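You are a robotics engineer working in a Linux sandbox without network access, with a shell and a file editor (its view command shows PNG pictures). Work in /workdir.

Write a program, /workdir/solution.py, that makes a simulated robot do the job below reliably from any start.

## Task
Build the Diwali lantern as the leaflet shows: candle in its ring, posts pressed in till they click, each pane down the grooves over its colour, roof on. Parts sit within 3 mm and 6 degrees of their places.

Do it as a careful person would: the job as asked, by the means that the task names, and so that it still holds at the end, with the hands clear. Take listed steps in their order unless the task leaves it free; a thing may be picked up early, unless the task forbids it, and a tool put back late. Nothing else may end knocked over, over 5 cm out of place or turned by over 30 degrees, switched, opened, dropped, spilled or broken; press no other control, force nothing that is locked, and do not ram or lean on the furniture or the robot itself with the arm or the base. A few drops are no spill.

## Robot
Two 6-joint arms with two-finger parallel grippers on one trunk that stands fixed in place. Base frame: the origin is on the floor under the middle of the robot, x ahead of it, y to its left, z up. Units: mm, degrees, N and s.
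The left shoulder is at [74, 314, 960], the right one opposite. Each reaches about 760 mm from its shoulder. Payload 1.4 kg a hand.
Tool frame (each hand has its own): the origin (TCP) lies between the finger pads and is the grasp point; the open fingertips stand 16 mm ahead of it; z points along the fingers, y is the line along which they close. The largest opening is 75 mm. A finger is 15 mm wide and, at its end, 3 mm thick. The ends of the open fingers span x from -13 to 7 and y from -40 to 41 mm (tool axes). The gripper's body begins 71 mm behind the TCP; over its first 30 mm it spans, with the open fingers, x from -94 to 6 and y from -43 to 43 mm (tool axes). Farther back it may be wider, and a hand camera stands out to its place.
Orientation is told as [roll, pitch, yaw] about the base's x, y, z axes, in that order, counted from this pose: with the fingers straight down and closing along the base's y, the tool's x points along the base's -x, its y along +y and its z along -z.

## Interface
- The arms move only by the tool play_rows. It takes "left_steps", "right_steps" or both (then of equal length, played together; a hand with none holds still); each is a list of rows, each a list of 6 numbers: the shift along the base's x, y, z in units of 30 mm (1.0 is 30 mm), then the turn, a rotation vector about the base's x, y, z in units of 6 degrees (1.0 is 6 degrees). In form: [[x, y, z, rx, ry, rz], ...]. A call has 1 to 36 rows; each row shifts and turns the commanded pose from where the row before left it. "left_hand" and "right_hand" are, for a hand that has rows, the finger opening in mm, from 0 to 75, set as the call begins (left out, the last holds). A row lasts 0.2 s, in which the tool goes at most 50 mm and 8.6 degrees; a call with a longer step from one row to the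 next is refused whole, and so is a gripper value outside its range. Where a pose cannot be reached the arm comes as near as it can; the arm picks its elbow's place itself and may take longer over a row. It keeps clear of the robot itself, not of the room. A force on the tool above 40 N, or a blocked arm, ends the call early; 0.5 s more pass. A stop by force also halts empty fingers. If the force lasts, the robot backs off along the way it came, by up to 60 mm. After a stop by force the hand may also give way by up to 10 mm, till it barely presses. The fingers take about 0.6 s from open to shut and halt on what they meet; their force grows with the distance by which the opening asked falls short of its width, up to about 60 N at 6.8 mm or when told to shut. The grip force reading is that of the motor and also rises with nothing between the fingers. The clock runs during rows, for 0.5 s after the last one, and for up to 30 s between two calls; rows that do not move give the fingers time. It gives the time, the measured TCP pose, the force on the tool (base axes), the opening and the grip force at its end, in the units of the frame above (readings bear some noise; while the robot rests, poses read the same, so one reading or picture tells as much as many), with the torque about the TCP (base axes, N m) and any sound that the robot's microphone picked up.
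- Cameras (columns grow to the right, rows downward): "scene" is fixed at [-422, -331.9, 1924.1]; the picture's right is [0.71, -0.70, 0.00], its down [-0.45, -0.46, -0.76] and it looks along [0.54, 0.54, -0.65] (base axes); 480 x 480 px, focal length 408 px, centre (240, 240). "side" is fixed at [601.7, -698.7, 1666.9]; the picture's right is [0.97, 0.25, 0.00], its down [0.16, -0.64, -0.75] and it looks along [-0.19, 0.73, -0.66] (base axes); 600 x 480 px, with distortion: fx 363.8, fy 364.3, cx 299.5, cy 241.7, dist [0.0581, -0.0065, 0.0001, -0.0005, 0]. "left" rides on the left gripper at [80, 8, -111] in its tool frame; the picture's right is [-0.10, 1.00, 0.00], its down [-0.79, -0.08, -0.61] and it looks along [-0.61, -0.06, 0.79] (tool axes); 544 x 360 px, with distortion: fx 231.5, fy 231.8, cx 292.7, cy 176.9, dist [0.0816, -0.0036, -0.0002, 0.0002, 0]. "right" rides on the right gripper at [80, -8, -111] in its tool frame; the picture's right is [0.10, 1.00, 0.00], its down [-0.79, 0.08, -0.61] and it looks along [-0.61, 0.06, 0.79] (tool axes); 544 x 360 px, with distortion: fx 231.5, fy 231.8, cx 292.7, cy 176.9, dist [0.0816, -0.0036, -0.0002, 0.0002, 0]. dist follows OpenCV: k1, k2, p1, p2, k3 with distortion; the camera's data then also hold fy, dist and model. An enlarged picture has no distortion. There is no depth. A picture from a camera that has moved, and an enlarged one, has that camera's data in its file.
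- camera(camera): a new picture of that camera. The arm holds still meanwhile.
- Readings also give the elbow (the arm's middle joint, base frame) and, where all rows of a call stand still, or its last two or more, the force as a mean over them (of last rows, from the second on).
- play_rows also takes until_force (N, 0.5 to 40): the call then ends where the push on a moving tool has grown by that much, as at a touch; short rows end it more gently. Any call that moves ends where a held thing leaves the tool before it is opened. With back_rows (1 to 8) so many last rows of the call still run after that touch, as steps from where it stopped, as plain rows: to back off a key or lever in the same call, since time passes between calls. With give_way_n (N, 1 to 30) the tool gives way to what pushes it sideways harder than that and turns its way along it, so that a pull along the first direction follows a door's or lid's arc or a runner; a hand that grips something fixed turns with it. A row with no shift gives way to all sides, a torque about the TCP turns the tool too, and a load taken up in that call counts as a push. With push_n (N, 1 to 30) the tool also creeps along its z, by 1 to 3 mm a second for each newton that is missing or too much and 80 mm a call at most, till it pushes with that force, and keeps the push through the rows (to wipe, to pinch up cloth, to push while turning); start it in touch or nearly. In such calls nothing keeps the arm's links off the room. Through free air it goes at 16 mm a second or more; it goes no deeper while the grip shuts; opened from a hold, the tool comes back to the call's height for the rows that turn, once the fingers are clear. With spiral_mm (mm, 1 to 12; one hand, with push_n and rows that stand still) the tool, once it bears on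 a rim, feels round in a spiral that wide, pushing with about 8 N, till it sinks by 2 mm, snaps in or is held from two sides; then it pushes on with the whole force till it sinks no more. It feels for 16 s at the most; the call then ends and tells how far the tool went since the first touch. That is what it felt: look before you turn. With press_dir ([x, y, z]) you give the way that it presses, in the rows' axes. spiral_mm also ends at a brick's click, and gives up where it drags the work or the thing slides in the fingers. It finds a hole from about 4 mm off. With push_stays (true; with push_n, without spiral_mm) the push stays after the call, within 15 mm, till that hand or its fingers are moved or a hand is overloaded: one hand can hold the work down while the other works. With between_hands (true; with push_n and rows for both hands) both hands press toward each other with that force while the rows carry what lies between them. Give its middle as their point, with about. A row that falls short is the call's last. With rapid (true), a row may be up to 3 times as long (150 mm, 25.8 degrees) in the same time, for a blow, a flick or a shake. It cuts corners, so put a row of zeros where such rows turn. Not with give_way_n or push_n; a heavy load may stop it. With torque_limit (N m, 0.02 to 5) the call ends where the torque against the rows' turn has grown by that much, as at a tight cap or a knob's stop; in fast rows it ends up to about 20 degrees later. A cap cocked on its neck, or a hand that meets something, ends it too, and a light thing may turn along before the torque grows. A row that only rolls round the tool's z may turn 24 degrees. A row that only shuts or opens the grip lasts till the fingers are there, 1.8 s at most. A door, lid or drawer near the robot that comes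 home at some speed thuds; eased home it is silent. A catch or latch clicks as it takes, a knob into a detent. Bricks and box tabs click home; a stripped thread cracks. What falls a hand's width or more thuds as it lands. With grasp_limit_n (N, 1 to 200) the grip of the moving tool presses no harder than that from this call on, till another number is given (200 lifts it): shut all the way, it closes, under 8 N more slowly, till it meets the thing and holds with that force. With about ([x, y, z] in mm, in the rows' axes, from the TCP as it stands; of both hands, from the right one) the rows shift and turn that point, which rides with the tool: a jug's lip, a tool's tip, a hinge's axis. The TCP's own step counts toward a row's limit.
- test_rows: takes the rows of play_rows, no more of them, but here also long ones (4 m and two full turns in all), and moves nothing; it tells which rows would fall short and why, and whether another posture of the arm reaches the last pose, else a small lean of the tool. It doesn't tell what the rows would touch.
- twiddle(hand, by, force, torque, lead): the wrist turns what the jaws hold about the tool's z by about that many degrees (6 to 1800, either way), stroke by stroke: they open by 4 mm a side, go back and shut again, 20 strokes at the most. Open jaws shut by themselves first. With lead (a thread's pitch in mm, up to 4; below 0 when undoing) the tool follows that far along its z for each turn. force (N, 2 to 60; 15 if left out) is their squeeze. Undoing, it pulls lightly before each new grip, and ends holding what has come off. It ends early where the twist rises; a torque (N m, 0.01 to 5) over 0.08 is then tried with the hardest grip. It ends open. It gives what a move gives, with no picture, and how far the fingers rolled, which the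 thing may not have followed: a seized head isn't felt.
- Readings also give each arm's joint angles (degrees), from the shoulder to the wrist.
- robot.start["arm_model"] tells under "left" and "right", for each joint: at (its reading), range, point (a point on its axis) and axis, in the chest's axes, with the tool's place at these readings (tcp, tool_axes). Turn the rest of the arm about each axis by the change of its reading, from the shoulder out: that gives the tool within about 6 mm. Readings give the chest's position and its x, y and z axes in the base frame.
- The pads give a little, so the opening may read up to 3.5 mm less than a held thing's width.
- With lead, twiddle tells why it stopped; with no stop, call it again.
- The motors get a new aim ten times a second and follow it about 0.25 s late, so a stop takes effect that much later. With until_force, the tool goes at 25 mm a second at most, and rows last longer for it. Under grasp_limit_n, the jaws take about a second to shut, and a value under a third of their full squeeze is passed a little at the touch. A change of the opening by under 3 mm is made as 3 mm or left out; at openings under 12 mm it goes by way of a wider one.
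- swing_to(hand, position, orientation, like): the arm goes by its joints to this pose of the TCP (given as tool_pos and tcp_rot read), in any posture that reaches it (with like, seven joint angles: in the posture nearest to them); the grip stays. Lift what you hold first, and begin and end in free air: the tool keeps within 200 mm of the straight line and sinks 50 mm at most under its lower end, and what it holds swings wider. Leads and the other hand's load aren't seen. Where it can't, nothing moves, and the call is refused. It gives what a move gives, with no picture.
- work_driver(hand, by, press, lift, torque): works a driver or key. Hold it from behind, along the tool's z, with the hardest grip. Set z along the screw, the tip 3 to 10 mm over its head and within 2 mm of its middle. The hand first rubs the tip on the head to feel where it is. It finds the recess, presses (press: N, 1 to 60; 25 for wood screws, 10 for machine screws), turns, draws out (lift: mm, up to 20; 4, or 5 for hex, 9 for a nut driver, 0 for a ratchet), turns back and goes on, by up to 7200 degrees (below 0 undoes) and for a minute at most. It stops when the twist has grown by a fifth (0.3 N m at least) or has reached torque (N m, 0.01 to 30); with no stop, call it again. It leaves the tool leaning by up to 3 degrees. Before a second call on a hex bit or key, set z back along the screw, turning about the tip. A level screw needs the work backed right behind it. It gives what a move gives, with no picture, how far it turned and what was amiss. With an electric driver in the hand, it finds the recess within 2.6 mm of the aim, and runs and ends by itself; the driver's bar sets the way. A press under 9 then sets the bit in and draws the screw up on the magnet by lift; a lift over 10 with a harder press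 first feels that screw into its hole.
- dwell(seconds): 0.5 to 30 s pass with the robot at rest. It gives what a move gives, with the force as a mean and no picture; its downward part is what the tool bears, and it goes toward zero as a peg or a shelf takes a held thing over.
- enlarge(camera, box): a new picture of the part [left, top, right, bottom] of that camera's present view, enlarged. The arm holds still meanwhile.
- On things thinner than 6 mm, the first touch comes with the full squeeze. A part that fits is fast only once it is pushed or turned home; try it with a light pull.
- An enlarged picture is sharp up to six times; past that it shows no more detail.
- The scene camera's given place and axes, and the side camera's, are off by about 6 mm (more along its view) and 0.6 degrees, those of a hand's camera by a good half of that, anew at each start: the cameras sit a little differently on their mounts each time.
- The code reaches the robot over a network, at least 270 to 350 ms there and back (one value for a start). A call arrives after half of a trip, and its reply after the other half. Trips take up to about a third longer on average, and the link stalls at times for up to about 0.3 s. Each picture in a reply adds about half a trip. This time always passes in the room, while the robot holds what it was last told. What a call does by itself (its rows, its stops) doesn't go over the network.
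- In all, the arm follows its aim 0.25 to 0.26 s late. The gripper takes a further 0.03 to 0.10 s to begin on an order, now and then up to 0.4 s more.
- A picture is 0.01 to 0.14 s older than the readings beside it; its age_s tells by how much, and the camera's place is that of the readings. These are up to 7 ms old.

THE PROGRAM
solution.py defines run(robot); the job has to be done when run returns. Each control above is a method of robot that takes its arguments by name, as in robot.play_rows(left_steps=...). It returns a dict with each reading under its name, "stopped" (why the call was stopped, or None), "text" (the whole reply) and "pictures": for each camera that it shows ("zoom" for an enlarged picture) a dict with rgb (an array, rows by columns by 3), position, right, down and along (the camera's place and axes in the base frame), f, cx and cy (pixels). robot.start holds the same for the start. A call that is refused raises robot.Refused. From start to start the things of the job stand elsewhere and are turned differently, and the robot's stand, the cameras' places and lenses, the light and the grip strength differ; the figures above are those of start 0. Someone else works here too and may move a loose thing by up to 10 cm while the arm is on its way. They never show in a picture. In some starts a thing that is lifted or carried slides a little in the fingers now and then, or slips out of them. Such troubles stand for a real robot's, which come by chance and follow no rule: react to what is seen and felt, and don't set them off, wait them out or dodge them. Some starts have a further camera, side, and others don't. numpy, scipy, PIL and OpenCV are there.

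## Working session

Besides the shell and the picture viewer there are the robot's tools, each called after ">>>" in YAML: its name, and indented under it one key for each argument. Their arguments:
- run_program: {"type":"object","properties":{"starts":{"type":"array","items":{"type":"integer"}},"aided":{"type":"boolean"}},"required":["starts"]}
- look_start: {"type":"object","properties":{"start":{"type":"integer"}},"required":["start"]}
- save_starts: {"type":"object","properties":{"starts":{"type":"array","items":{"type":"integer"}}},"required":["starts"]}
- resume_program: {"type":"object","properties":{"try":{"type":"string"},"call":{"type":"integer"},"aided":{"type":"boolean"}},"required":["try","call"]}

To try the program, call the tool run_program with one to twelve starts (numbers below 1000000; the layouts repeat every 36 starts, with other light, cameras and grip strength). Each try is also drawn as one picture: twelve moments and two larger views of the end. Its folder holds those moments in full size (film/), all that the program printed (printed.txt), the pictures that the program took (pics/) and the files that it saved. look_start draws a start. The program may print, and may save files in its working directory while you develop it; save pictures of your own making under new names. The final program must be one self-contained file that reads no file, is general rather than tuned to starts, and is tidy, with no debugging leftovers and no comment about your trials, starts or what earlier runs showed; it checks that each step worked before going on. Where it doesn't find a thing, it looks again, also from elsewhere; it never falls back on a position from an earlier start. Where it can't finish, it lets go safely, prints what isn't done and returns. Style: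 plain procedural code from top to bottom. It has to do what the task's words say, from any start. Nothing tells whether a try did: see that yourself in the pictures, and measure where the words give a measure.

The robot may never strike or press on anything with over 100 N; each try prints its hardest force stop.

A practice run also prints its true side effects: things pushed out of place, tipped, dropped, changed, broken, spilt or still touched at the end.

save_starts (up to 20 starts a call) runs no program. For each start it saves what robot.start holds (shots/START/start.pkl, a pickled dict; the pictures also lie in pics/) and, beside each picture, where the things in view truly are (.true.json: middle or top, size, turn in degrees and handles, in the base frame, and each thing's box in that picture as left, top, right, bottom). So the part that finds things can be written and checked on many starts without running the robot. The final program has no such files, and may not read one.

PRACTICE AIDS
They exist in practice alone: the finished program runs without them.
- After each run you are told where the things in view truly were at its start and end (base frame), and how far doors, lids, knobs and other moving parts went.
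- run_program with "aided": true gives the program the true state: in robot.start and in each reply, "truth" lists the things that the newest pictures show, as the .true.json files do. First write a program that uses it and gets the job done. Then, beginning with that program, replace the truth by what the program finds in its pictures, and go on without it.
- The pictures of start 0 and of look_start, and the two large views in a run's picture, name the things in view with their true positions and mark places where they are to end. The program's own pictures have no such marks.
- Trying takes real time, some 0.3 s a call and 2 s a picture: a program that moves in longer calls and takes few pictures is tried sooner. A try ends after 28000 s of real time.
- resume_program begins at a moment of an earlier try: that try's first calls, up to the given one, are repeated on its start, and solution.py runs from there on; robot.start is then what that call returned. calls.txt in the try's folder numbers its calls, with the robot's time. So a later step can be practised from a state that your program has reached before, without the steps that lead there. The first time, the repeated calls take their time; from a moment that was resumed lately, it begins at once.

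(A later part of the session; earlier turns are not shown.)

```bash
cd /workdir && cat src/c_vision.py src/d_models.py
```

```text
# ---------------------------------------------------------------- edge models

def make_model(solids=(), prints=(), spacing=2.0):
    """Edge samples of convex solids (corner lists) and of flat printed outlines (corners, normal)."""
    edges, hulls = [], []
    for corners in solids:
        hull = ConvexHull(corners)
        hulls.append(np.unique(hull.equations.round(4), axis=0))
        for face, (ends, others) in enumerate(zip(hull.simplices, hull.neighbors)):
            for k, other in enumerate(others):
                n1, n2 = hull.equations[face, :3], hull.equations[other, :3]
                if other > face and n1 @ n2 < 0.9995:
                    edges.append((hull.points[ends[k - 1]], hull.points[ends[k - 2]], n1, n2, n1 @ n2 < 0.93))
    for corners, normal in prints:
        edges += [(a, b, normal, normal, True) for a, b in zip(corners, np.roll(corners, 1, 0))]
    rows = []
    for a, b, n1, n2, crisp in edges:
        length = norm(b - a)
        count = int(np.ceil(length / spacing / max(1, (length / 12) ** 0.5)))
        if length > 1.2:
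            rows += [np.r_[a + (b - a) * (k + 0.5) / count, (b - a) / length, n1, n2, crisp] for k in range(count)]
    corners = np.vstack(list(solids) + [c for c, _ in prints])
    middle = (corners.min(0) + corners.max(0)) / 2
    return {"samples": np.array(rows), "hulls": hulls, "middle": middle, "reach": norm(corners - middle, axis=1).max()}


def combine(pieces):
    """One model from (model, pose) pairs."""
    samples, hulls = [], []
    for model, T in pieces:
        s, R = model["samples"], T[:3, :3]
        samples.append(np.c_[apply(T, s[:, :3]), s[:, 3:6] @ R.T, s[:, 6:9] @ R.T, s[:, 9:12] @ R.T, s[:, 12]])
        hulls += [planes @ inv(T) for planes in model["hulls"]]
    samples = np.vstack(samples)
    middle = samples[:, :3].mean(0)
    return {"samples": samples, "hulls": hulls, "middle": middle, "reach": norm(samples[:, :3] - middle, axis=1).max() + 3}


def hidden(model, T, eye, points):
    """Which points the model, at pose T, hides from the eye."""
    back = inv(T)
    eye, points = apply(back, eye), apply(back, points)
    rays = eye - points
    rays /= norm(rays, axis=1)[:, None]
    covered = np.zeros(len(points), bool)
    near = np.flatnonzero(norm(np.cross(model["middle"] - points, rays), axis=1) < model["reach"])
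    for planes in model["hulls"]:
        height = points[near] @ planes[:, :3].T + planes[:, 3] + 0.03
        rate = rays[near] @ planes[:, :3].T + 1e-9
        enter = np.where(rate < 0, -height / rate, 0).max(1)
        leave = np.where(rate > 0, -height / rate, 1e9).min(1)
        covered[near] |= leave > np.maximum(enter, 0) + 0.1
    return covered


def project(view, points):
    c = (points - view["pose"][:3, 3]) @ view["pose"][:3, :3]
    return c[..., :2] / np.maximum(c[..., 2:], 1) * view["f"] + view["centre"]


def in_picture(view, uv, margin=3):
    return ((uv > margin) & (uv < np.array(view["rgb"].shape[1::-1]) - 1 - margin)).all(-1)


def visible(view, model, T, others):
    """The model's edge samples that this view can show: points and directions in the model's frame."""
    s = model["samples"]
    eye = view["pose"][:3, 3]
    rays = apply(inv(T), eye) - s[:, :3]
    rays /= norm(rays, axis=1)[:, None]
    f1, f2 = (rays * s[:, 6:9]).sum(1), (rays * s[:, 9:12]).sum(1)
    drawn = np.where(s[:, 12] > 0, np.maximum(f1, f2) > 0.08, f1 * f2 < 0)
    s = s[drawn & in_picture(view, project(view, apply(T, s[:, :3])))]
    for blocker, pose in [(model, T)] + list(others) + [(m, view["pose"] @ P) for m, P in view["hand"]]:
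        s = s[~hidden(blocker, pose, eye, apply(T, s[:, :3]))]
    return s[:, :3], s[:, 3:6]


def outline(view, T, points, directions):
    """Pixels and pixel normals of edge samples."""
    uv = project(view, apply(T, points))
    along = project(view, apply(T, points + 0.1 * directions)) - uv
    along /= norm(along, axis=1)[:, None] + 1e-9
    return uv, np.c_[-along[:, 1], along[:, 0]]


def sample(image, uv):
    flat = uv.reshape(len(uv), -1, 2).astype(np.float32)
    values = cv2.remap(image, flat, None, cv2.INTER_LINEAR, borderMode=cv2.BORDER_CONSTANT)
    return values.reshape(uv.shape[:-1] + image.shape[2:])


def add_edges(view):
    """Stores the picture's colour gradients and its edge directions (doubled angle, 0 to 1 long)."""
    logs = np.log(view["rgb"].astype(np.float32) + 20)
    opponent = logs @ np.float32([[0.33, 0.8, 0.4], [0.33, -0.8, 0.4], [0.33, 0, -0.8]])
    opponent = cv2.GaussianBlur(opponent, (0, 0), 0.9)
    gx, gy = cv2.Sobel(opponent, -1, 1, 0) / 8, cv2.Sobel(opponent, -1, 0, 1) / 8
    xx, yy, xy = (gx * gx).sum(2), (gy * gy).sum(2), (gx * gy).sum(2)
    power = xx + yy
    view["floor"] = max(3 * np.sqrt(np.percentile(power, 25)), 0.008)
    view["tensor"] = np.dstack([xx, xy, yy])
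    scale = cv2.dilate(power, np.ones((5, 5))) + view["floor"] ** 2 * 2
    view["field"] = np.dstack([xx - yy, 2 * xy]) / scale[..., None]


def search(views, seen, T, frame, spans, step):
    """The pose on a grid round T (spans along and about the frame's axes) that meets the most edges."""
    points = np.vstack([p for p, _ in seen])
    local = apply(inv(frame) @ T, points)
    levers = [np.sqrt((np.delete(local, k, 1) ** 2).sum(1).mean()) for k in range(3)]
    steps = np.r_[step, step, step, np.degrees(step / np.array(levers))]
    axes = [np.linspace(-s, s, 2 * int(np.ceil(s / d)) + 1) for s, d in zip(spans, steps)]
    grid = np.array(list(itertools.product(*axes)))
    poses = frame @ pose_of(grid) @ inv(frame) @ T
    score, count = np.zeros(len(grid)), 0
    for view, (points, directions) in zip(views, seen):
        if len(points) < 8:
            continue
        chosen = np.random.default_rng(0).permutation(len(points))[:250]
        points, normals = points[chosen], outline(view, T, points[chosen], directions[chosen])[1]
        doubled = np.c_[normals[:, 0] ** 2 - normals[:, 1] ** 2, 2 * normals[:, 0] * normals[:, 1]]
        pixels = view["f"] / norm(apply(T, points.mean(0)) - view["pose"][:3, 3])
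        field = cv2.GaussianBlur(view["field"], (0, 0), max(0.5, 0.4 * step * pixels))
        relative = (inv(view["pose"]) @ poses)[:, :3].astype(np.float32)
        points = np.c_[points, np.ones(len(points))].T.astype(np.float32)
        for k in range(0, len(grid), 4000):
            c = relative[k:k + 4000] @ points
            uv = np.moveaxis(c[:, :2] / np.maximum(c[:, 2:], 1), 1, 2) * view["f"] + np.float32(view["centre"])
            score[k:k + 4000] += np.einsum("gnk,nk->g", sample(field, uv), doubled)
        count += points.shape[1]
    score *= 1 - 0.1 * ((grid / (np.array(spans) + 1e-9)) ** 2).mean(1)
    return poses[score.argmax()]


def nearest_edges(view, uv, normals, radius):
    """For each sample, how far along its normal the likeliest edge lies, and how clear it is."""
    offsets = np.arange(-np.ceil(radius) - 1, np.ceil(radius) + 1.1, 0.5)
    spots = uv[:, None] + offsets[:, None] * normals[:, None]
    along = np.c_[normals[:, 1], -normals[:, 0]][:, None]
    tensor = sum(sample(view["tensor"], spots + k * along) for k in (-1.2, 0, 1.2)) / 3
    nx, ny = normals[:, :1], normals[:, 1:]
    across = tensor[..., 0] * nx * nx + 2 * tensor[..., 1] * nx * ny + tensor[..., 2] * ny * ny
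    slope = np.sqrt(np.maximum(across, 0))
    aligned = across > 0.75 * (tensor[..., 0] + tensor[..., 2])
    peak = (slope[:, 1:-1] >= slope[:, :-2]) & (slope[:, 1:-1] > slope[:, 2:]) & aligned[:, 1:-1]
    clear = peak * np.clip(slope[:, 1:-1] / view["floor"] - 0.7, 0, None)
    clear /= clear + 1.5
    best = (clear * np.exp(-(offsets[1:-1] / radius) ** 2)).argmax(1)
    rows = np.arange(len(uv))
    a, b, c = slope[rows, best], slope[rows, best + 1], slope[rows, best + 2]
    return offsets[best + 1] + 0.25 * np.clip((c - a) / (2 * b - a - c + 1e-9), -1, 1), clear[rows, best]


def fit(views, model, T, trust, spans=None, step=1.0, frame=None, others=()):
    """Fits the model to the views from pose T; trust and spans refer to the frame's six axes.

    Returns the pose, the share of its edges that the pictures show, and the pose's covariance."""
    frame = T if frame is None else frame
    seen = [visible(view, model, T, others) for view in views]
    if sum(len(p) for p, _ in seen) < 16:
        return T, 0.0, np.diag(np.square(trust))
    start = T
    if spans is not None:
        T = search(views, seen, T, frame, spans, step)
    stiffness = np.diag(1 / np.square(trust))
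    for stage, radius in enumerate((1.5 * step, step, 0.7 * step, 0.5, 0.4, 0.4)):
        if stage in (0, 3):
            seen = [visible(view, model, T, others) for view in views]
        here = T @ inv(start) @ frame
        slopes, gaps, weights, scales = [], [], [], []
        for view, (points, directions) in zip(views, seen):
            if len(points) < 4:
                continue
            uv, normals = outline(view, T, points, directions)
            pixels = view["f"] / norm(apply(T, points.mean(0)) - view["pose"][:3, 3])
            gap, clear = nearest_edges(view, uv, normals, max(radius * pixels, 1.5))
            nudged = here @ pose_of(0.01 * np.eye(6)) @ inv(here) @ T
            slopes.append(np.array([((project(view, apply(N, points)) - uv) * normals).sum(1) / 0.01 for N in nudged]).T)
            gaps.append(gap)
            weights.append(clear)
            scales.append(np.full(len(gap), max(0.45 * radius * pixels, 0.6)))
        if not gaps:
            return start, 0.0, inv(stiffness)
        J, gap, weight, scale = map(np.concatenate, (slopes, gaps, weights, scales))
        drift = difference(np.eye(4), inv(frame) @ here)
        x = np.zeros(6)
        for _ in range(6):
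            w = 0.25 * weight / (1 + ((gap - J @ x) / scale) ** 2) ** 2 / scale ** 2
            information = J.T @ (J * w[:, None]) + stiffness
            x = np.linalg.solve(information, J.T @ (w * gap) - stiffness @ drift)
        T = here @ pose_of(x) @ inv(here) @ T
    share = ((abs(gap - J @ x) < 1.6 * scale) & (weight > 0.2)).mean()
    return T, share, inv(information)


# ---------------------------------------------------------------- the kit

def ring(radius, z, count, start=0.0):
    a = np.radians(start + np.arange(count) * 360 / count)
    return np.c_[radius * np.cos(a), radius * np.sin(a), np.full(count, z)]


def around(points):
    """Six copies, 60 degrees apart."""
    return [apply(turn("z", 60 * k), points) for k in range(6)]


def mirrored(points):
    return np.array([(x, s * y, z) for x, y, z in points for s in (1, -1)], float)


def base_model():
    """Origin in the middle of the top face; side k faces 60 k degrees."""
    marks = [np.array([(a, -20.3, 0.8), (b, -20.3, 0.8), (b, 20.3, 0.8), (a, 20.3, 0.8)]) for a, b in ((40.3, 57.95), (63.3, 73.9))]
    flat = around(marks[0]) + around(marks[1]) + around(ring(5.93, 0, 6, 30) + SOCKETS[0]) + [ring(23.5, 8, 24), ring(21, 8, 24)]
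    return make_model([np.vstack([ring(87.7, 0, 6, 30), ring(87.7, -13.6, 6, 30)])], [(m, (0, 0, 1)) for m in flat], 1.6)


def post_model():
    """Origin where the peg meets the body; grooves face 30, 90, ... degrees."""
    section = [(10.57, 0)] + [apply(turn("z", -30), (r, 1.89, 0))[:2] for r in (5.88, 10.03)]
    rib = mirrored([(x, y, z) for x, y in section for z in (0, 106.8)] + [(10, 2.04, 112), (6.5, 0.3, 112)])
    core = np.vstack([ring(6.79, z, 6) for z in (0, 112)])
    peg = np.vstack([ring(5.7, 0, 6, 30), ring(5.7, -8.5, 6, 30), ring(4.3, -10, 6, 30)])
    return make_model([core, peg] + around(rib))


def pane_model():
    """Origin in the middle of the lower edge; the faces look along x."""
    sheet = mirrored([(x, y, z) for x in (-1.7, 1.7) for y, z in ((25.4, 0), (28.1, 2.7), (28.1, 104.3), (25.4, 107))])
    petal = np.array([(0, 0.133, 0), (0, 0.575, 0.154), (0, 1, 0), (0, 0.575, -0.154)])
    flowers = [(apply(turn("x", 45 * k), petal) * size + (1.7 * face, 0, z), (face, 0, 0))
               for size, z in ((10.5, 20.75), (20.27, 53.15), (10.5, 85.55)) for k in range(8) for face in (1, -1)]
    return make_model([sheet], flowers, 4)


def roof_model():
    """Origin in the middle of the lower rim; sides face as the base's do."""
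    cover = np.vstack([ring(86.6, 0, 6, 30), ring(86.6, 12.1, 6, 30), ring(13.9, 40.2, 6, 30)])
    skirt = np.vstack([ring(11, 40.2, 24), ring(6, 47, 24)])
    knob = np.vstack([ring(10.9, 52.1, 24), ring(10.9, 65.7, 24), ring(3.1, 74, 24)])
    return make_model([cover, skirt, knob])


def candle_model():
    """Origin in the middle of the foot."""
    shoulder = [ring(16.85 + 2.3 * np.cos(a), 38.7 + 2.3 * np.sin(a), 32) for a in np.linspace(0, np.pi / 2, 6)]
    flame = np.vstack([ring(2.5, 44, 24), ring(4.6, 48.3, 24), ring(0.45, 62, 24)])
    return make_model([np.vstack([ring(19.15, 0, 32)] + shoulder), flame], [(ring(15.07, 41, 24), (0, 0, 1))])


SOCKETS = ring(70, 0, 6, 30)
BASE, POST, PANE, ROOF, CANDLE = base_model(), post_model(), pane_model(), roof_model(), candle_model()
FINGER_CORNERS = np.array([(4.3, 0, 16), (4.3, 3.05, 16), (-7.1, 0, 15.6), (-7.1, 3.05, 15.6),
                           (11, 0, -57), (11, 11.25, -57), (-63.4, 0, -57), (-63.4, 3.05, -57)])
FINGER = make_model([FINGER_CORNERS])
PALM = make_model([mirrored([(x, 50, z) for x in (-94, 14) for z in (-60, -170)])])
FLIP = np.diag([1.0, -1, 1, 1])


def gripper(hand):
    """The hand's solids, with their poses in the tool frame."""
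    half = shift(0, ARMS[hand]["width"] / 2, 0)
    return [(FINGER, half), (FINGER, FLIP @ half), (PALM, np.eye(4))]


def look(robot, hand, points=None, pad=8):
    """An undistorted picture from the hand's camera, zoomed in on these points if any are given."""
    arm = ARMS[hand]
    pose = tool(hand) @ arm["mount"]
    box = np.array([0, 0, 544, 360.0])
    if points is not None:
        c = apply(inv(pose), points)
        ray = c[:, :2] / np.maximum(c[:, 2:], 20)
        uv = np.clip(ray * (1 + 0.08 * (ray ** 2).sum(1)[:, None]) * 231.5 + (292.7, 176.9), 0, box[2:])
        half = box[2:] / 2 * np.clip(((np.ptp(uv, axis=0) + 2 * pad) / box[2:]).max(), 1 / 6, 1)
        middle = np.clip((uv.min(0) + uv.max(0)) / 2, half, box[2:] - half)
        box = np.r_[middle - half, middle + half]
    picture = robot.enlarge(camera=hand, box=box.round().astype(int).tolist())["pictures"]["zoom"]
    view = {"rgb": np.asarray(picture["rgb"], np.uint8), "pose": pose, "f": picture["f"], "q": arm["q"].copy(), "white": arm["white"],
            "centre": np.array([picture["cx"], picture["cy"]]),
            "hand": [(model, inv(pose) @ tool(h) @ T) for h in (hand, OTHER[hand]) for model, T in gripper(h)]}
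    add_edges(view)
    dbg("look", hand, view)  #DBG
    return view


def viewpoint(hand, target, heading, tilt, distance, roll=0, aim=21):
    """The tool pose from which the camera sees the target at this distance, aim degrees clear of the fingertips."""
    T = turn("z", heading) @ turn("x", roll) @ pointing(0, tilt)
    return shift(*(target - apply(T @ ARMS[hand]["mount"] @ turn("x", aim), (0, 0, distance)))) @ T
```

```bash
cd /workdir && cat src/e_find.py src/f_calib.py src/g_plan.py
```

```text
# ---------------------------------------------------------------- finding things by colour

HUES = {"pink": (322, 20), "green": (148, 32), "yellow": (48, 13)}


def ramp(value, low, high):
    return np.clip((value - low) / (high - low), 0, 1)


def colour_maps(view):
    """How much each pixel looks like each colour of the kit; the grey fingers give the white balance."""
    if "maps" in view:
        return view["maps"]
    hsv = cv2.cvtColor(cv2.GaussianBlur(view["rgb"] / view["white"], (0, 0), 0.8).astype(np.float32), cv2.COLOR_RGB2HSV)
    hue, strength, value = hsv[..., 0], hsv[..., 1], hsv[..., 2] / np.percentile(hsv[..., 2], 85)

    def like(middle, width, weakest):
        return ramp(abs(wrap(hue - middle)), width + 5, width - 3) * ramp(strength, weakest - 0.08, weakest + 0.04) * ramp(value, 0.1, 0.2)

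    maps = {name: like(*HUES[name], 0.5 if name == "yellow" else 0.35) for name in HUES}
    maps["vivid"] = np.max(list(maps.values()), 0)
    maps["dark"] = ramp(value, 0.72, 0.55) * ramp(strength, 0.45, 0.3)
    maps["red"], maps["gold"], maps["flame"] = like(358, 12, 0.35), like(36, 18, 0.62), like(36, 11, 0.42) * ramp(value, 0.6, 0.8)
    maps["pale"] = ramp(value, 0.55, 0.75) * ramp(strength, 0.3, 0.18)
    maps["brass"], maps["glow"] = np.maximum(maps["gold"], maps["flame"]), cv2.dilate(maps["flame"], np.ones((7, 7)))
    maps["open"] = np.ones(hue.shape, np.float32)
    for model, T in view["hand"]:
        corners = apply(view["pose"] @ T, model["samples"][:, :3])
        corners = corners[apply(inv(view["pose"]), corners)[:, 2] > 15]
        if len(corners):
            cv2.fillConvexPoly(maps["open"], cv2.convexHull(project(view, corners).astype(np.int32)), 0)
    view["maps"] = {name: (image * maps["open"]).astype(np.float32) for name, image in maps.items()}
    return view["maps"]


def scan(views, pattern, z, yaws=(0,), step=4.0, apart=30, most=8):
    """The likeliest places for a thing standing at height z, as (score, pose), the best first.

    The pattern lists (colour, wanted or not, points in the thing's frame)."""
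    x, y = np.meshgrid(np.arange(170, 720, step), np.arange(-640, 640, step), indexing="ij")
    spots = np.c_[x.ravel(), y.ravel(), np.full(x.size, z)]
    best, best_yaw = np.zeros(len(spots)), np.zeros(len(spots))
    for yaw in yaws:
        logs, weights = np.zeros(len(spots)), np.zeros(len(spots))
        for view in views:
            maps = colour_maps(view)
            first = apply(turn("z", yaw), pattern[0][2])
            tried = np.flatnonzero(in_picture(view, project(view, spots + first.mean(0))))
            score, weight = np.ones(len(tried)), np.ones(len(tried))
            for colour, wanted, points in pattern:
                live = np.flatnonzero((score > 0.05) & (weight > 0))
                for part in np.array_split(live, len(live) // 20000 + 1) if len(live) else ():
                    uv = project(view, spots[tried[part], None] + apply(turn("z", yaw), points))
                    free = sample(maps["open"], uv).mean(1)
                    share = sample(maps[colour], uv).mean(1) / (free + 1e-6)
                    score[part] *= share if wanted else 1 - 0.7 * share
                    weight[part] = np.minimum(weight[part], ramp(free, 0.55, 0.9))
            logs[tried] += weight * np.sqrt(score)
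            weights[tried] += weight
        total = (logs / np.maximum(weights, 1)) ** 2
        best_yaw[total > best] = yaw
        best = np.maximum(best, total)
    best = cv2.GaussianBlur(best.reshape(x.shape), (0, 0), 0.7).ravel()
    found = []
    while len(found) < most and best.max() > 0.1:
        k = best.argmax()
        found.append((best[k], standing(*spots[k], best_yaw[k])))
        best[norm(spots - spots[k], axis=1) < apart] = 0
    return found


def column(heights, y=0):
    return np.array([(0, y, z) for z in heights], float)


RACK = np.array([(x, y, 0) for x in (-70, 0, 70) for y in (-30, 30)], float)
ROW = np.array([(x, 0, 0) for x in range(-125, 126, 50)], float)
PANE_FACE = mirrored([(0, 21, z) for z in (75, 88, 101)])
MARKS = ((0, 40.3, 57.95), (0, 63.3, 73.9), (1, -20.3, 20.3))
BASE_LOOKS = [("vivid", True, np.vstack(around([(49, -13, 0), (49, 13, 0), (68, -13, 0), (68, 13, 0)]))),
              ("dark", True, np.vstack([ring(r, 0, 6, 30) for r in (31, 54, 80)] + [ring(32, 0, 6)]))]
POST_LOOKS = [("gold", True, column(range(6, 95, 12))), ("brass", True, ring(4, 111, 5)),
              ("brass", False, ring(19, 112, 10)), ("gold", False, ring(18, 0, 10))]
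ROOF_LOOKS = [("red", True, np.vstack([ring(76, 16, 6, 30), ring(64, 17, 6), ring(40, 32, 6)])), ("red", False, ring(88, 6, 6)),
              ("glow", True, ring(5, 68, 3))]
CANDLE_LOOKS = [("glow", True, column((48, 54))), ("pale", True, ring(16, 42, 12)), ("pale", True, ring(16, 15, 8)), ("brass", False, ring(24, 50, 12))]


def pane_looks(colour):
    return [(colour, True, PANE_FACE), (colour, False, PANE_FACE * (1, 1.7, 1)), (colour, False, mirrored([(0, 15, 119)]))]


def lay_pattern(places, pattern):
    """The pose that lays a pattern of points best on these scored places; None if too few of them meet one."""
    scores, spots = np.array([s for s, _ in places]), np.array([T[:3, 3] for _, T in places])

    def support(T):
        return (scores * np.exp(-(norm(apply(T, pattern)[:, None] - spots, axis=2) / 11) ** 2)).max(1)

    guesses = [standing(*spot, yaw) @ shift(*-point) for spot in spots for point in pattern for yaw in range(-90, 90, 3)]
    if not guesses:
        return None
    T = max(guesses, key=lambda T: support(T).sum())
    x = least_squares(lambda x: 1 - support(T @ standing(x[0], x[1], 0, x[2])), np.zeros(3)).x
    T = T @ standing(x[0], x[1], 0, x[2])
    dbg("pattern", T, support(T))  #DBG
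    return T if (support(T) > 0.09).sum() >= 5 else None


def colour_at(views, points):
    """The kit's colour that these points show most in the views."""
    return max(HUES, key=lambda colour: sum(sample(colour_maps(view)[colour], project(view, points)).sum() for view in views))


def marks_on(views, B):
    return [colour_at(views, apply(B @ turn("z", 60 * k), mirrored([(x, 8, 0) for x in (46, 52, 68)]))) for k in range(6)]


def white_of(view):
    """The colour of the fingers in a wide picture, scaled to a mean of one."""
    pad = [(x, 0, z) for z in range(-45, -10, 2) for x in range(-20, 0, 2)]
    colour = np.vstack([sample(view["rgb"], project(view, apply(view["pose"] @ T, pad))) for _, T in view["hand"][:2]]).mean(0)
    return colour / colour.mean()


def ray_frame(view, point):
    """A frame at the point whose z runs toward the camera."""
    z = view["pose"][:3, 3] - point
    z /= norm(z)
    y = np.cross(z, view["pose"][:3, 0])
    y /= norm(y)
    T = shift(*point)
    T[:3, :3] = np.c_[np.cross(y, z), y, z]
    return T


def register(view, B):
    """Turns the view so that the base, if it shows there, is seen where it is known to be."""
    T, share, _ = fit([view], BASE, B, [15, 15, 8, 1, 1, 1], [22, 22, 0, 0, 0, 0], 2.0, ray_frame(view, B[:3, 3]))
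    eye = view["pose"][:3, 3]
    dbg("register", view.get("id"), share, norm(np.cross(T[:3, 3] - eye, B[:3, 3] - eye)) / norm(B[:3, 3] - eye))  #DBG
    if share > 0.45:
        view["pose"][:3, :3] = Rotation.align_vectors([B[:3, 3] - eye], [T[:3, 3] - eye])[0].as_matrix() @ view["pose"][:3, :3]


def overlay_base(view, T):
    """Lays the base's colour marks over those in the picture, from a rough pose."""
    x, y = np.meshgrid(np.arange(26, 76, 3.0), np.arange(-36, 37, 3.0))
    side = np.c_[x.ravel(), y.ravel(), np.zeros(x.size)][(abs(y) < 0.577 * x).ravel()]
    frame, maps = ray_frame(view, T[:3, 3]), colour_maps(view)
    pixels = view["f"] / norm(T[:3, 3] - view["pose"][:3, 3])
    points, guess = apply(inv(frame) @ T, np.vstack(around(side))), np.zeros(6)
    for blur in (5.0, 2.5):
        image = cv2.GaussianBlur(maps["vivid"], (0, 0), blur * pixels * 0.9)
        band = [ndtr((side[:, k] - a) / blur) - ndtr((side[:, k] - b) / blur) for k, a, b in MARKS]
        wanted = np.tile((band[0] + band[1]) * band[2], 6)
        usable = sample(cv2.erode(maps["open"], np.ones((7, 7)), borderValue=0), project(view, apply(frame @ pose_of(guess), points)))

        def misfit(g):
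            return np.r_[(sample(image, project(view, apply(frame @ pose_of(g - 100), points))) - wanted) * usable,
                         (g - 100) / [30, 30, 60, 8, 8, 10] * 0.4]

        guess = least_squares(misfit, guess + 100, diff_step=0.005, loss="cauchy", f_scale=0.2, max_nfev=15).x - 100
    return frame @ pose_of(guess) @ inv(frame) @ T


def find_base(view, heights):
    """The base in one picture, with no idea where it is; None if it is not there."""
    places = [p for z in heights for p in scan([view], BASE_LOOKS, z, range(0, 60, 10), 5.0, most=1)]
    for _, T in sorted(places, key=lambda p: -p[0])[:3]:
        T, share, _ = fit([view], BASE, overlay_base(view, T), [15, 15, 15, 4, 4, 4], None, 1.5)
        if share > 0.45 and lean_of(T) < 12:
            return T
    return None


# ---------------------------------------------------------------- calibration

def fit_mount(view, hand):
    """Corrects the camera's place on the hand from a picture of the open fingers."""
    arm = ARMS[hand]
    corners = FINGER_CORNERS + (0, arm["width"] / 2, 0)
    fingers, T = make_model([corners, corners * (1, -1, 1)], spacing=1.0), view["pose"] @ inv(arm["mount"])
    bare = [dict(view, hand=[])]
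    T = fit(bare, fingers, T, [4, 4, 4, 0.3, 0.3, 0.3], [10, 10, 9, 0, 0, 0], 0.7, ray_frame(view, T[:3, 3]))[0]
    T, share, _ = fit(bare, fingers, T, [4, 4, 4, 0.3, 0.3, 0.3], None, 0.5)
    if share > 0.5:
        arm["mount"] = inv(T) @ view["pose"]
    return share > 0.5


def calibrate(sightings):
    """Finds the joints' offsets from sightings (hand, joint angles, base in the camera, covariance) of the base.

    Returns the base's pose, or None if the sightings disagree."""
    def seen(hand, q, M):
        return forward(hand, q) @ ARMS[hand]["mount"] @ M

    poses = [seen(hand, q + ARMS[hand]["offset"], M) for hand, q, M, _ in sightings]
    guess = standing(*np.median([T[:3, 3] for T in poses], 0), yaw_of(poses[0]))
    terms = []
    for (hand, q, M, spread), T in zip(sightings, poses):
        M = M @ turn("z", 60 * round((yaw_of(guess) - yaw_of(T)) / 60))
        J = np.array([difference(seen(hand, q, M), seen(hand, q + d, M)) for d in 0.15 * np.eye(6)])
        axes = np.kron(np.eye(2), T[:3, :3])
        terms.append((hand, q, M, inv(np.linalg.cholesky(J.T @ J + axes @ spread @ axes.T + np.diag([0.3] * 3 + [0.01] * 3)))))

    def misfit(x):
        offsets, B = dict(zip(HANDS, x[:12].reshape(2, 6))), guess @ standing(*x[12:])
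        return np.concatenate([W @ difference(B, seen(hand, q + offsets[hand], M)) for hand, q, M, W in terms] + [x[:12] / 2.0])

    result = least_squares(misfit, np.zeros(16), loss="soft_l1", f_scale=2)
    dbg("calib", result.x, result.fun)  #DBG
    if result.fun.std() > 1.4:
        return None
    for hand, offset in zip(HANDS, result.x[:12].reshape(2, 6)):
        ARMS[hand]["offset"] = offset
    return guess @ standing(*result.x[12:])


# ---------------------------------------------------------------- planning

# For each kind: upright columns (x, y, top, radius) that hold it, its lowest point, the angle at which it repeats and
# how far it may lean; how high it is gripped and with which point of the pads, its width there, the opening and force
# to take it; the heights over its seat to measure at and to feel it enter, and how exactly it has to be lined up.
KINDS = {
    "base": dict(model=BASE, columns=[(0, 0, 8, 24), (0, 0, 0, 88)], foot=-14, repeat=15, lean=0,
                 grip=0.5, pad=(1, 0, 16), width=47, opening=64, force=40),
    "candle": dict(model=CANDLE, columns=[(0, 0, 42, 19), (0, 0, 62, 5)], foot=0, repeat=15, lean=0,
                   grip=27, pad=(-2, 0, 4), width=38, opening=66, force=30, hover=19, entry=-1, play=(1.1, 1.1)),
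    "post": dict(model=POST, columns=[(0, 0, 112, 10.6)], foot=-10, repeat=60, lean=0,
                 grip=78, pad=(-3, 0, 4), width=20, opening=46, force=200, hover=21, entry=2, play=(0.9, 0.9)),
    "pane": dict(model=PANE, columns=[(0, y, 108, 4) for y in range(-24, 25, 12)], foot=0, repeat=180, lean=3,
                 grip=82, pad=(-2, 0, 8), width=56.7, opening=75, force=25, hover=121, entry=99, play=(0.7, 1.3)),
    "roof": dict(model=ROOF, columns=[(0, 0, 74, 11), (0, 0, 33, 45), (0, 0, 16, 87)], foot=0, repeat=60, lean=5,
                 grip=58, pad=(-2, 0, 7), width=21.5, opening=55, force=200, hover=21, entry=-1, play=(1, 1))}
FIXTURES = {"post": make_model([mirrored([(x, 30, z) for x in (-30, 30) for z in (-0.1, -14)])]),
            "pane": make_model([mirrored([(x, 35, z) for x in (-8, 8) for z in (0, 21)])])}
BODY = np.array([(80, 0, -111, 24), (45, 0, -112, 18), (-44, 0, -150, 45), (-44, 0, -215, 45)]
                + [(x, y, -90, 32) for x in (-18, -62) for y in (-22, 22)] + [(-40, y, -45, 14) for y in (-30, 30)], float)
FINGERS = np.array([(x, y, z, r) for x, z, r in ((-3, 2, 16), (-20, -40, 30)) for y in (-40, 40)], float)
PARTS = []


def part_of(kind):
    return next(p for p in PARTS if p["kind"] == kind)


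def upright(part):
    """The part's pose, set straight about the point where it is gripped."""
    to_grip = shift(0, 0, KINDS[part["kind"]]["grip"])
    return level(part["pose"] @ to_grip) @ inv(to_grip)


def placed_at(T, balls):
    balls = np.asarray(balls, float)
    return np.c_[apply(T, balls[:, :3]), balls[:, 3]]


def standing_parts(but=None):
    held = [arm["load"] for arm in ARMS.values()]
    return [p for p in PARTS if p["pose"] is not None and not any(p is other for other in held + [but])]


def columns_of(parts):
    return np.vstack([[(0, 0, 0, 1)]] + [placed_at(p["pose"], KINDS[p["kind"]]["columns"]) for p in parts])


def clearance(balls, columns):
    aside = np.maximum(norm(balls[:, None, :2] - columns[:, :2], axis=2) - columns[:, 3], 0)
    return (np.hypot(aside, np.maximum(balls[:, None, 2] - columns[:, 2], 0)) - balls[:, 3:]).min()


def slack(hand, T, columns):
    """Roughly how many mm the hand keeps from the parts, the robot's own body and the end of its reach."""
    balls = placed_at(T, BODY)
    x, y, z = balls[0, :3]
    return min(3 * margin(hand, T), clearance(balls, columns), max(x - 185, z - 897),
               np.hypot(x - 60, abs(y) - 300) - 94, T[0, 3] - 215)


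def hands_apart(A, B):
    a, b = placed_at(A, np.vstack([BODY, FINGERS])), placed_at(B, np.vstack([BODY, FINGERS]))
    return (norm(a[:, None, :3] - b[:, :3], axis=2) - a[:, 3:] - b[:, 3]).min()


def grip_on(kind, tilt, heading=0):
    """The tool's pose in the part's frame."""
    return shift(0, 0, KINDS[kind]["grip"]) @ pointing(heading, tilt) @ shift(*-np.array(KINDS[kind]["pad"], float))


def raised(hand, T, z):
    """The pose lifted to height z, and drawn in toward the arm as far as that needs."""
    T = shift(0, 0, max(z - T[2, 3], 0)) @ T
    inward = standing(0, 0, 0, bearing(hand, T[:3, 3]))[:3, 0] * -10
    for _ in range(9):
        if inverse(hand, T)[2] > -52:
            break
        T = shift(*inward) @ T
    return T


def way_out(hand, kind, pose, grip, way, columns):
    """The tool's poses from a part's place, straight up between two heights, to carrying height; and the slack on that way."""
    poses = [shift(0, 0, height) @ pose @ grip for height in way]
    poses.append(raised(hand, poses[1], columns[:, 2].max() + 25 + grip[2, 3] - KINDS[kind]["foot"]))
    room = min(slack(hand, P, columns) for P in poses)
    if room > -20 and norm(poses[2][:2, 3] - poses[1][:2, 3]) > 1:
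        foot = [(x, y, KINDS[kind]["foot"] + r, r) for x, y, _, r in KINDS[kind]["columns"]]
        room = min(room, *[clearance(placed_at(P @ inv(grip), foot), columns) for P in between(hand, poses[1], poses[2], 20)])
    return poses, room


def best_turn(hand, kind, pose, grip, way, columns):
    """The turn about its own axis that leaves a part looking the same and suits the arm best, as (slack, turn)."""
    ahead = yaw_of(pose @ grip @ DOWN) - bearing(hand, pose[:3, 3])
    return max((min(way_out(hand, kind, pose @ turn("z", a), grip, way, columns)[1], 15) - 0.01 * abs(wrap(ahead + a)), a)
               for a in range(0, 360, KINDS[kind]["repeat"]) if abs(wrap(ahead + a)) < 100)


def seat_way(kind, grip):
    """The heights over its seat at which a part is let go and from which it comes down. The fingers stay above a pane's posts."""
    release = 118 - apply(grip, FINGER_CORNERS)[:, 2].min() if kind == "pane" else 0
    return release, max(KINDS[kind]["hover"] + 20, 80)


def plan_carry(part, goal):
    """The hand, tilt and turn that serve best both where the part stands and at its goal, as (slack, hand, tilt, turn)."""
    kind, columns, plans = part["kind"], columns_of(standing_parts(part)), []
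    for hand, tilt in itertools.product(HANDS, range(-5, 56, 5)):
        grip = grip_on(kind, tilt)
        here, spin = best_turn(hand, kind, upright(part), grip, (0, 35), columns)
        room = min(here, best_turn(hand, kind, goal, grip, seat_way(kind, grip), columns)[0])
        plans.append((room - 0.3 * abs(tilt - 18) + 0.04 * HANDS[hand] * part["pose"][1, 3], room, hand, tilt, spin))
    return max(plans)[1:]


def plan_watch(hand, target, work):
    """A pose from which the idle hand sees the target well and keeps clear of the working hand's poses."""
    columns, parts, plans = columns_of(standing_parts()), standing_parts(), []
    across = yaw_of(work[-1] @ DOWN) + 90
    for heading, tilt, distance in itertools.product(np.arange(0, 121, 15) * -HANDS[hand], (15, 25, 35), (330, 390, 450, 510)):
        T = viewpoint(hand, target, heading, tilt, distance, aim=12)
        room = min(slack(hand, T, columns), T[2, 3] - columns[:, 2].max() - 45, 12)
        if room > -10:
            room = min(room, *[hands_apart(T, P) - 78 for P in work])
            plans.append((room - distance / 60 - abs(wrap(heading - across, 180)) / 15, T))
    plans = sorted(plans, key=lambda plan: -plan[0])[:12]
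    spots = target + ring(9, 0, 6)

    def merit(plan):
        eye = (plan[1] @ ARMS[hand]["mount"])[:3, 3]
        return plan[0] - 8 * np.any([hidden(KINDS[p["kind"]]["model"], p["pose"], eye, spots) for p in parts], 0).mean()

    return max(plans, key=merit)[1]
```

```bash
cd /workdir && cat src/h_handle.py
```

```text
# ---------------------------------------------------------------- seeing the parts

class Trouble(Exception):
    """A step did not work. A second argument names a part that is not where it was thought to be."""


def note_pose(part, T):
    """Notes where a part is; all that is built on the base goes with it."""
    part["pose"] = T
    for other in PARTS if part["kind"] == "base" else ():
        if other["seat"] is not None:
            other["pose"] = level(T) @ other["seat"]


def occluders(*but):
    return [(KINDS[p["kind"]]["model"], p["pose"]) for p in PARTS if p["pose"] is not None and not any(p is b for b in but)]


def extent(part, high=200):
    """Points that span the part up to a height of its own."""
    points = KINDS[part["kind"]]["model"]["samples"][:, :3]
    return apply(part["pose"], points[points[:, 2] < high])


def check_standing(robot, hand, part, span=11, spin=4):
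    """Measures a standing part in a close picture; says whether it is there."""
    name, kind = part["kind"], KINDS[part["kind"]]
    view = look(robot, hand, extent(part), 20)
    others = occluders(part) + ([(FIXTURES[name], part["pose"])] if name in FIXTURES else [])
    trust, lean = [5, 5, 2, 0.7 + kind["lean"], 0.7 + kind["lean"], 3], kind["lean"]
    T, share, _ = fit([view], kind["model"], part["pose"], trust, [span, span, 3, 0, 0, spin * (name != "candle")], span / 9, others=others)
    T, share, _ = fit([view], kind["model"], T, trust, [3, 2, 2, lean * (name == "roof"), lean, 0], 1.0, T @ shift(0, 0, kind["grip"]), others)
    dbg("standing", name, view["id"], part["pose"], T, share)  #DBG
    if share > 0.45:
        note_pose(part, T)
        part["colour"] = colour_at([view], apply(T, PANE_FACE)) if name == "pane" else None
    return share > 0.45


def check_held(robot, hand, part, view=None):
    """Measures how the part sits in the fingers. Returns the covariance, in the part's axes."""
    part["pose"] = tool(hand) @ inv(part["grip"])
    view = view or look(robot, hand, extent(part), 20)
    model, pads = KINDS[part["kind"]]["model"], standing(*apply(tool(hand), KINDS[part["kind"]]["pad"]), yaw_of(tool(hand) @ DOWN))
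    fits = []
    for spans, step in (([2, 1, 4, 0, 2, 0], 1.0), ([8, 1, 32, 0, 12, 0], 1.6), ([5, 2, 12, 6, 8, 10], 2.4)):
        T = fit([view], model, part["pose"], [3, 1.5, 3, 2, 3, 2], spans, step, pads)[0]
        fits.append(fit([view], model, T, [3, 3, 3, 2, 2, 2], None, 0.6))
        dbg("held", part["kind"], view["id"], part["pose"], *fits[-1][:2])  #DBG
        if fits[-1][1] > 0.62:
            break
    T, share, spread = max(fits, key=lambda result: result[1])
    if share < 0.45:
        raise Trouble("the %s is not seen in the fingers" % part["kind"])
    part["pose"], part["grip"] = T, inv(T) @ tool(hand)
    return spread


def frame_parts():
    return [p for p in PARTS if p["seat"] is not None and p["kind"] in ("base", "post")]


def find_frame(view, about):
    """Where the view shows the base with its posts, and the covariance in the axes given; None if it does not."""
    model, others = combine([(KINDS[p["kind"]]["model"], p["seat"]) for p in frame_parts()]), occluders(*frame_parts())
    B = part_of("base")["pose"]
    B = fit([view], model, B, [8, 8, 4, 0.6, 0.6, 1], [16, 16, 0, 0, 0, 0], 1.6, ray_frame(view, B[:3, 3]), others)[0]
    B, share, spread = fit([view], model, B, [3, 3, 3, 0.6, 0.6, 1], [3, 3, 3, 0, 0, 2], 1.2, about, others)
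    dbg("frame", view["id"], part_of("base")["pose"], B, share)  #DBG
    return (B, spread) if share > 0.42 else None


def measure(robot, hand, part, seat):
    """Where the held part is, seen from its seat: both hands' cameras measure it against the lantern."""
    base = part_of("base")
    part["pose"] = tool(hand) @ inv(part["grip"])
    near = look(robot, hand, np.vstack([extent(part), apply(part["pose"], ring(50, -15, 8))]), 6)
    far = look(robot, OTHER[hand], np.vstack([extent(p) for p in frame_parts()] + [extent(part, 60)]), 6)
    spread, P = check_held(robot, hand, part, near), part["pose"]
    near_frame, far_frame = find_frame(near, P), find_frame(far, P)
    if near_frame is None and far_frame is None:
        raise Trouble("the base is not where it was", base)
    B, doubt = near_frame or (base["pose"], np.diag([3, 3, 3, 0.6, 0.6, 1]) ** 2)
    results = [(near, B, P, spread + doubt)]
    if far_frame:
        far["pose"] = B @ inv(far_frame[0]) @ far["pose"]
        others = [(model, B @ inv(base["pose"]) @ T) for model, T in occluders(part)]
        T, share, spread = fit([far], KINDS[part["kind"]]["model"], P, [3, 3, 3, 1, 1, 1], [7, 7, 5, 0, 0, 0], 1.2, others=others)
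        results.append((far, B, T, far_frame[1] + (spread if share > 0.4 else 100 * np.eye(6))))
    information, total = np.zeros((6, 6)), np.zeros(6)
    for view, B, T, spread in results:
        ray = np.r_[apply(inv(T), view["pose"][:3, 3]), 0, 0, 0] * 0.003
        weight = inv(spread + np.outer(ray, ray) + np.diag([0.08] * 3 + [0.15] * 3) ** 2)
        information, total = information + weight, total + weight @ difference(np.eye(4), inv(B @ seat) @ T)
        dbg("measure", part["kind"], view["id"], T, B, difference(np.eye(4), inv(B @ seat) @ T), np.sqrt(np.diag(inv(weight))))  #DBG
    x = np.linalg.solve(information, total)
    note_pose(base, P @ inv(pose_of(x)) @ inv(seat))
    dbg("fused", part["kind"], x, np.sqrt(np.diag(inv(information))))  #DBG
    return x


def check_seated(robot, hands, part, seat):
    """How far a part is off its seat, by the first of these hands' cameras that shows it there; None if none does."""
    base, model = part_of("base"), KINDS[part["kind"]]["model"]
    for hand in hands:
        part["pose"] = base["pose"] @ seat
        view = look(robot, hand, np.vstack([extent(p) for p in frame_parts() + [part]]), 6)
        found = find_frame(view, base["pose"])
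        view["pose"] = base["pose"] @ inv(found[0]) @ view["pose"] if found else view["pose"]
        for spans, step in (([0, 0, 3, 0, 0, 0], 1.0), ([4, 4, 48 if part["kind"] == "pane" else 12, 5, 5, 0], 2.0)) if found else ():
            T, share, _ = fit([view], model, part["pose"], [1.5, 1.5, 5, 1.5, 1.5, 2], spans, step, others=occluders(part))
            dbg("seated", part["kind"], view["id"], T, found[0], share, 1, difference(np.eye(4), inv(part["pose"]) @ T))  #DBG
            if share > 0.45:
                part["pose"] = T
                return difference(np.eye(4), inv(base["pose"] @ seat) @ T)
    return None


# ---------------------------------------------------------------- handling

def checked(stopped):
    if stopped:
        raise Trouble("a move was cut short: " + stopped)


def safe_height():
    return columns_of(standing_parts())[:, 2].max() + 50


def parking(hand):
    return shift(290, 430 * HANDS[hand], 1000) @ pointing(25 * HANDS[hand], 10)


def make_room(robot, hand, poses):
    """Parks the other hand if it is empty and in the way."""
    other = OTHER[hand]
    if ARMS[other]["load"] is None and min(hands_apart(tool(other), T) for T in poses) < 76:
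        move(robot, other, [raised(other, tool(other), safe_height()), parking(other)])


def travel(robot, hand, T, opening=75):
    """Takes the empty hand to a pose by way of a height that clears the parts."""
    poses = [raised(hand, P, safe_height()) for P in (tool(hand), T)] + [T]
    make_room(robot, hand, between(hand, poses[0], poses[1], 40) + [T])
    poses = [P for P, last in zip(poses, [tool(hand)] + poses) if norm(difference(last, P)) > 2]
    return move(robot, hand, poses or [T], **{hand + "_hand": opening})


def holds(hand, part):
    return abs(ARMS[hand]["width"] - KINDS[part["kind"]]["width"] + 1) < 3.5


def take(robot, hand, part, tilt, spin):
    """Looks at the part from just above it, comes down round it and grips it."""
    name, kind, colour = part["kind"], KINDS[part["kind"]], part["colour"]
    grip = grip_on(name, tilt, spin)
    drop = max(c[2] for c in kind["columns"]) - kind["grip"] + 24
    for _ in range(3):
        before = upright(part)
        checked(travel(robot, hand, shift(0, 0, drop) @ before @ grip, kind["opening"]))
        if not check_standing(robot, hand, part):
            raise Trouble("the %s is not where it was" % name, part)
        if norm(difference(before, upright(part))[:2]) < 7:
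            break
    if part["colour"] != colour:
        raise Trouble("the pane has another colour than it seemed to")
    checked(land(robot, hand, upright(part) @ grip, drop - 8, free=name != "base"))
    set_fingers(robot, hand, 0, grasp_limit_n=kind["force"])
    if not holds(hand, part):
        let_go(robot, hand, part)
        raise Trouble("the fingers missed the " + name, part)
    grip = inv(upright(part)) @ tool(hand)
    part["grip"], part["home"] = grip @ shift(0, apply(inv(grip), (0, 0, kind["grip"]))[1], 0), part["pose"]
    ARMS[hand]["load"] = part


def let_go(robot, hand, part):
    """Takes the strain off the arm, opens the fingers and rises clear."""
    glide(robot, hand, [ARMS[hand]["q"]] * 2)
    set_fingers(robot, hand, KINDS[part["kind"]]["opening"])
    ARMS[hand]["load"] = None
    top = apply(part["pose"], (0, 0, max(c[2] for c in KINDS[part["kind"]]["columns"])))[2]
    move(robot, hand, [shift(0, 0, np.clip(top + 25 - tool(hand)[2, 3], 25, 60)) @ tool(hand)], 12)


def pick_up(robot, part, seat):
    """Takes a part in the way that suits its seat and lifts it clear of the others. Returns the hand."""
    room, hand, tilt, spin = plan_carry(part, part_of("base")["pose"] @ seat)
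    dbg("plan", part["kind"], room, hand, tilt, spin)  #DBG
    if room < -15:
        raise Trouble("no hand can carry the %s to its place" % part["kind"])
    take(robot, hand, part, tilt, spin)
    way = way_out(hand, part["kind"], upright(part), part["grip"], (0, 35), columns_of(standing_parts()))[0]
    checked(move(robot, hand, way[1:2], 12))
    checked(move(robot, hand, way[2:]))
    check_held(robot, hand, part)
    return hand


def line_up(robot, hand, part, seat):
    """Brings the held part to hover right over its seat. Returns the tool's pose that would seat it."""
    kind = KINDS[part["kind"]]
    goal = part_of("base")["pose"] @ seat @ part["grip"]
    for attempt in range(8):
        checked(land(robot, hand, shift(0, 0, kind["hover"]) @ goal, 8))
        x = measure(robot, hand, part, seat)
        goal = part["pose"] @ inv(pose_of(x)) @ part["grip"]
        if norm(x[:2] / kind["play"]) < 1 + 0.15 * attempt and abs(x[2] - kind["hover"]) < 5 and norm(x[3:5]) < 1.2 and abs(x[5]) < 3:
            return goal
    raise Trouble("the %s would not line up" % part["kind"])


def above(hand, goal):
    return tool(hand)[2, 3] - goal[2, 3]


def enter(robot, hand, part, seat):
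    """Lowers the held part into its seat; where it meets a rim, feels for the way in or starts anew."""
    name, kind = part["kind"], KINDS[part["kind"]]
    for attempt in range(4):
        goal = line_up(robot, hand, part, seat)
        checked(sink(robot, hand, above(hand, goal) - kind["entry"]))
        dbg("entry", name, above(hand, goal) - kind["entry"], difference(goal, tool(hand)))  #DBG
        if 5 <= above(hand, goal) - kind["entry"] < 12 and (name == "candle" or name != "pane" and attempt):
            play(robot, hand, [ARMS[hand]["command"]] * 3, push_n=4, spiral_mm=4, press_dir=[0, 0, -1])
            dbg("spiral", name, above(hand, goal) - kind["entry"], difference(goal, tool(hand)))  #DBG
        if above(hand, goal) - kind["entry"] < 5:
            return goal
        checked(move(robot, hand, [shift(0, 0, kind["hover"] + 4) @ goal], 8))
    raise Trouble("the %s would not go in" % name)


def clicked(hand):
    return "snap" in ARMS[hand]["heard"] or "click" in ARMS[hand]["heard"]


def press(robot, hand, goal, forces):
    """Pushes down to the goal ever harder, till something clicks."""
    for force in forces:
        if clicked(hand) or glide(robot, hand, [joints_for(hand, shift(0, 0, -above(hand, goal) - 1) @ tool(hand))] * 3, 3, push=force):
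            return
        dbg("press", force, above(hand, goal), ARMS[hand]["heard"])  #DBG


def tamp(robot, hand, part, seat, forces):
    """Presses on the top of a part with the shut fingertips, till it is home."""
    top = shift(0, 0, KINDS[part["kind"]]["columns"][0][2])
    tips = [standing(*(part["pose"] @ top)[:3, 3], yaw_of(tool(hand) @ DOWN)) @ pointing(0, tilt) @ shift(-1, 0, -16) for tilt in range(0, 46, 5)]
    T = next((T for T in tips if slack(hand, shift(0, 0, 25) @ T, columns_of([])) > 8), tips[-1])
    checked(travel(robot, hand, shift(0, 0, 25) @ T, 0))
    for _ in range(2):
        checked(land(robot, hand, shift(0, 0, 6) @ T, 8))
    press(robot, hand, shift(0, 0, (part_of("base")["pose"] @ seat)[2, 3] - part["pose"][2, 3]) @ T, forces)
    move(robot, hand, [shift(0, 0, 40) @ T], 10)
    set_fingers(robot, hand, 75)


def put_in(robot, hand, part, seat):
    """Carries the held part to its seat, puts it in and makes sure that it is home."""
    name, base, watcher = part["kind"], part_of("base"), OTHER[hand]
    columns, way = columns_of(standing_parts()), seat_way(name, part["grip"])
    seat = seat @ turn("z", best_turn(hand, name, base["pose"] @ seat, part["grip"], way, columns)[1])
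    poses = way_out(hand, name, base["pose"] @ seat, part["grip"], way, columns)[0]
    travel(robot, watcher, plan_watch(watcher, apply(base["pose"] @ seat, (0, 0, KINDS[name]["hover"] - 8)), poses + [tool(hand)]))
    checked(move(robot, hand, poses[:0:-1]))
    check_held(robot, hand, part)
    ARMS[hand]["heard"] = ""
    goal = enter(robot, hand, part, seat)
    if name == "post":
        press(robot, hand, goal, (6, 12, 18, 24, 30))
    if name == "pane":
        checked(sink(robot, hand, above(hand, goal) - seat_way(name, part["grip"])[0], 8))
    part["pose"] = base["pose"] @ seat
    let_go(robot, hand, part)
    for attempt in range(3):
        travel(robot, hand, raised(hand, tool(hand), safe_height()))
        x = check_seated(robot, (hand, watcher) if name == "pane" else (watcher, hand), part, seat)
        if x is None:
            raise Trouble("the %s is not seen in its place" % name, part)
        if norm(x[:2]) < 2.8 and x[2] < 3.2 and norm(x[3:5]) < 3 and (name != "post" or clicked(hand)):
            part["seat"], part["pose"] = seat, base["pose"] @ seat
            return
        if name not in ("post", "pane") or attempt == 2:
            raise Trouble("the %s is not home" % name)
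        tamp(robot, hand, part, seat, (10, 18, 26, 32, 37) if name == "post" else (3, 6))


def move_base(robot, goal):
    """Carries the base by its ring, just off the board, to this pose."""
    base = part_of("base")
    start, columns, plans = base["pose"], columns_of(standing_parts(base)), []
    there = standing(*goal[:2, 3], start[2, 3], yaw_of(start) + wrap(yaw_of(goal) - yaw_of(start), 60))
    for hand, tilt, aside in itertools.product(HANDS, range(0, 36, 5), range(-90, 91, 15)):
        spin = bearing(hand, start[:3, 3]) + aside - yaw_of(start)
        poses = [P @ grip_on("base", tilt, spin) for P in (start, there)]
        room = min(slack(hand, P, columns) for P in poses[:1] + between(hand, *poses, 30))
        plans.append((min(room, 25) - 0.3 * abs(tilt - 5) - 0.02 * abs(aside), hand, tilt, spin))
    _, hand, tilt, spin = max(plans)
    dbg("plan", "base", max(plans), start, there)  #DBG
    take(robot, hand, base, tilt, spin)
    lifted = shift(0, 0, 14) @ tool(hand)
    for weight in (4, 6, 8, 10, 12):
        checked(glide(robot, hand, [joints_for(hand, lifted)] * 3, 12, push=-weight))
        if above(hand, lifted) > -7:
            break
    checked(move(robot, hand, [shift(0, 0, 14) @ there @ base["grip"]], 10, push=-weight))
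    checked(glide(robot, hand, [joints_for(hand, there @ base["grip"])] * 2, 6))
    note_pose(base, shift(0, 0, -above(hand, there @ base["grip"])) @ tool(hand) @ inv(base["grip"]))
    dbg("carried", base["pose"], weight)  #DBG
    let_go(robot, hand, base)
    if not check_standing(robot, hand, base):
        raise Trouble("the base is not where it was put", base)
    travel(robot, hand, parking(hand))
```

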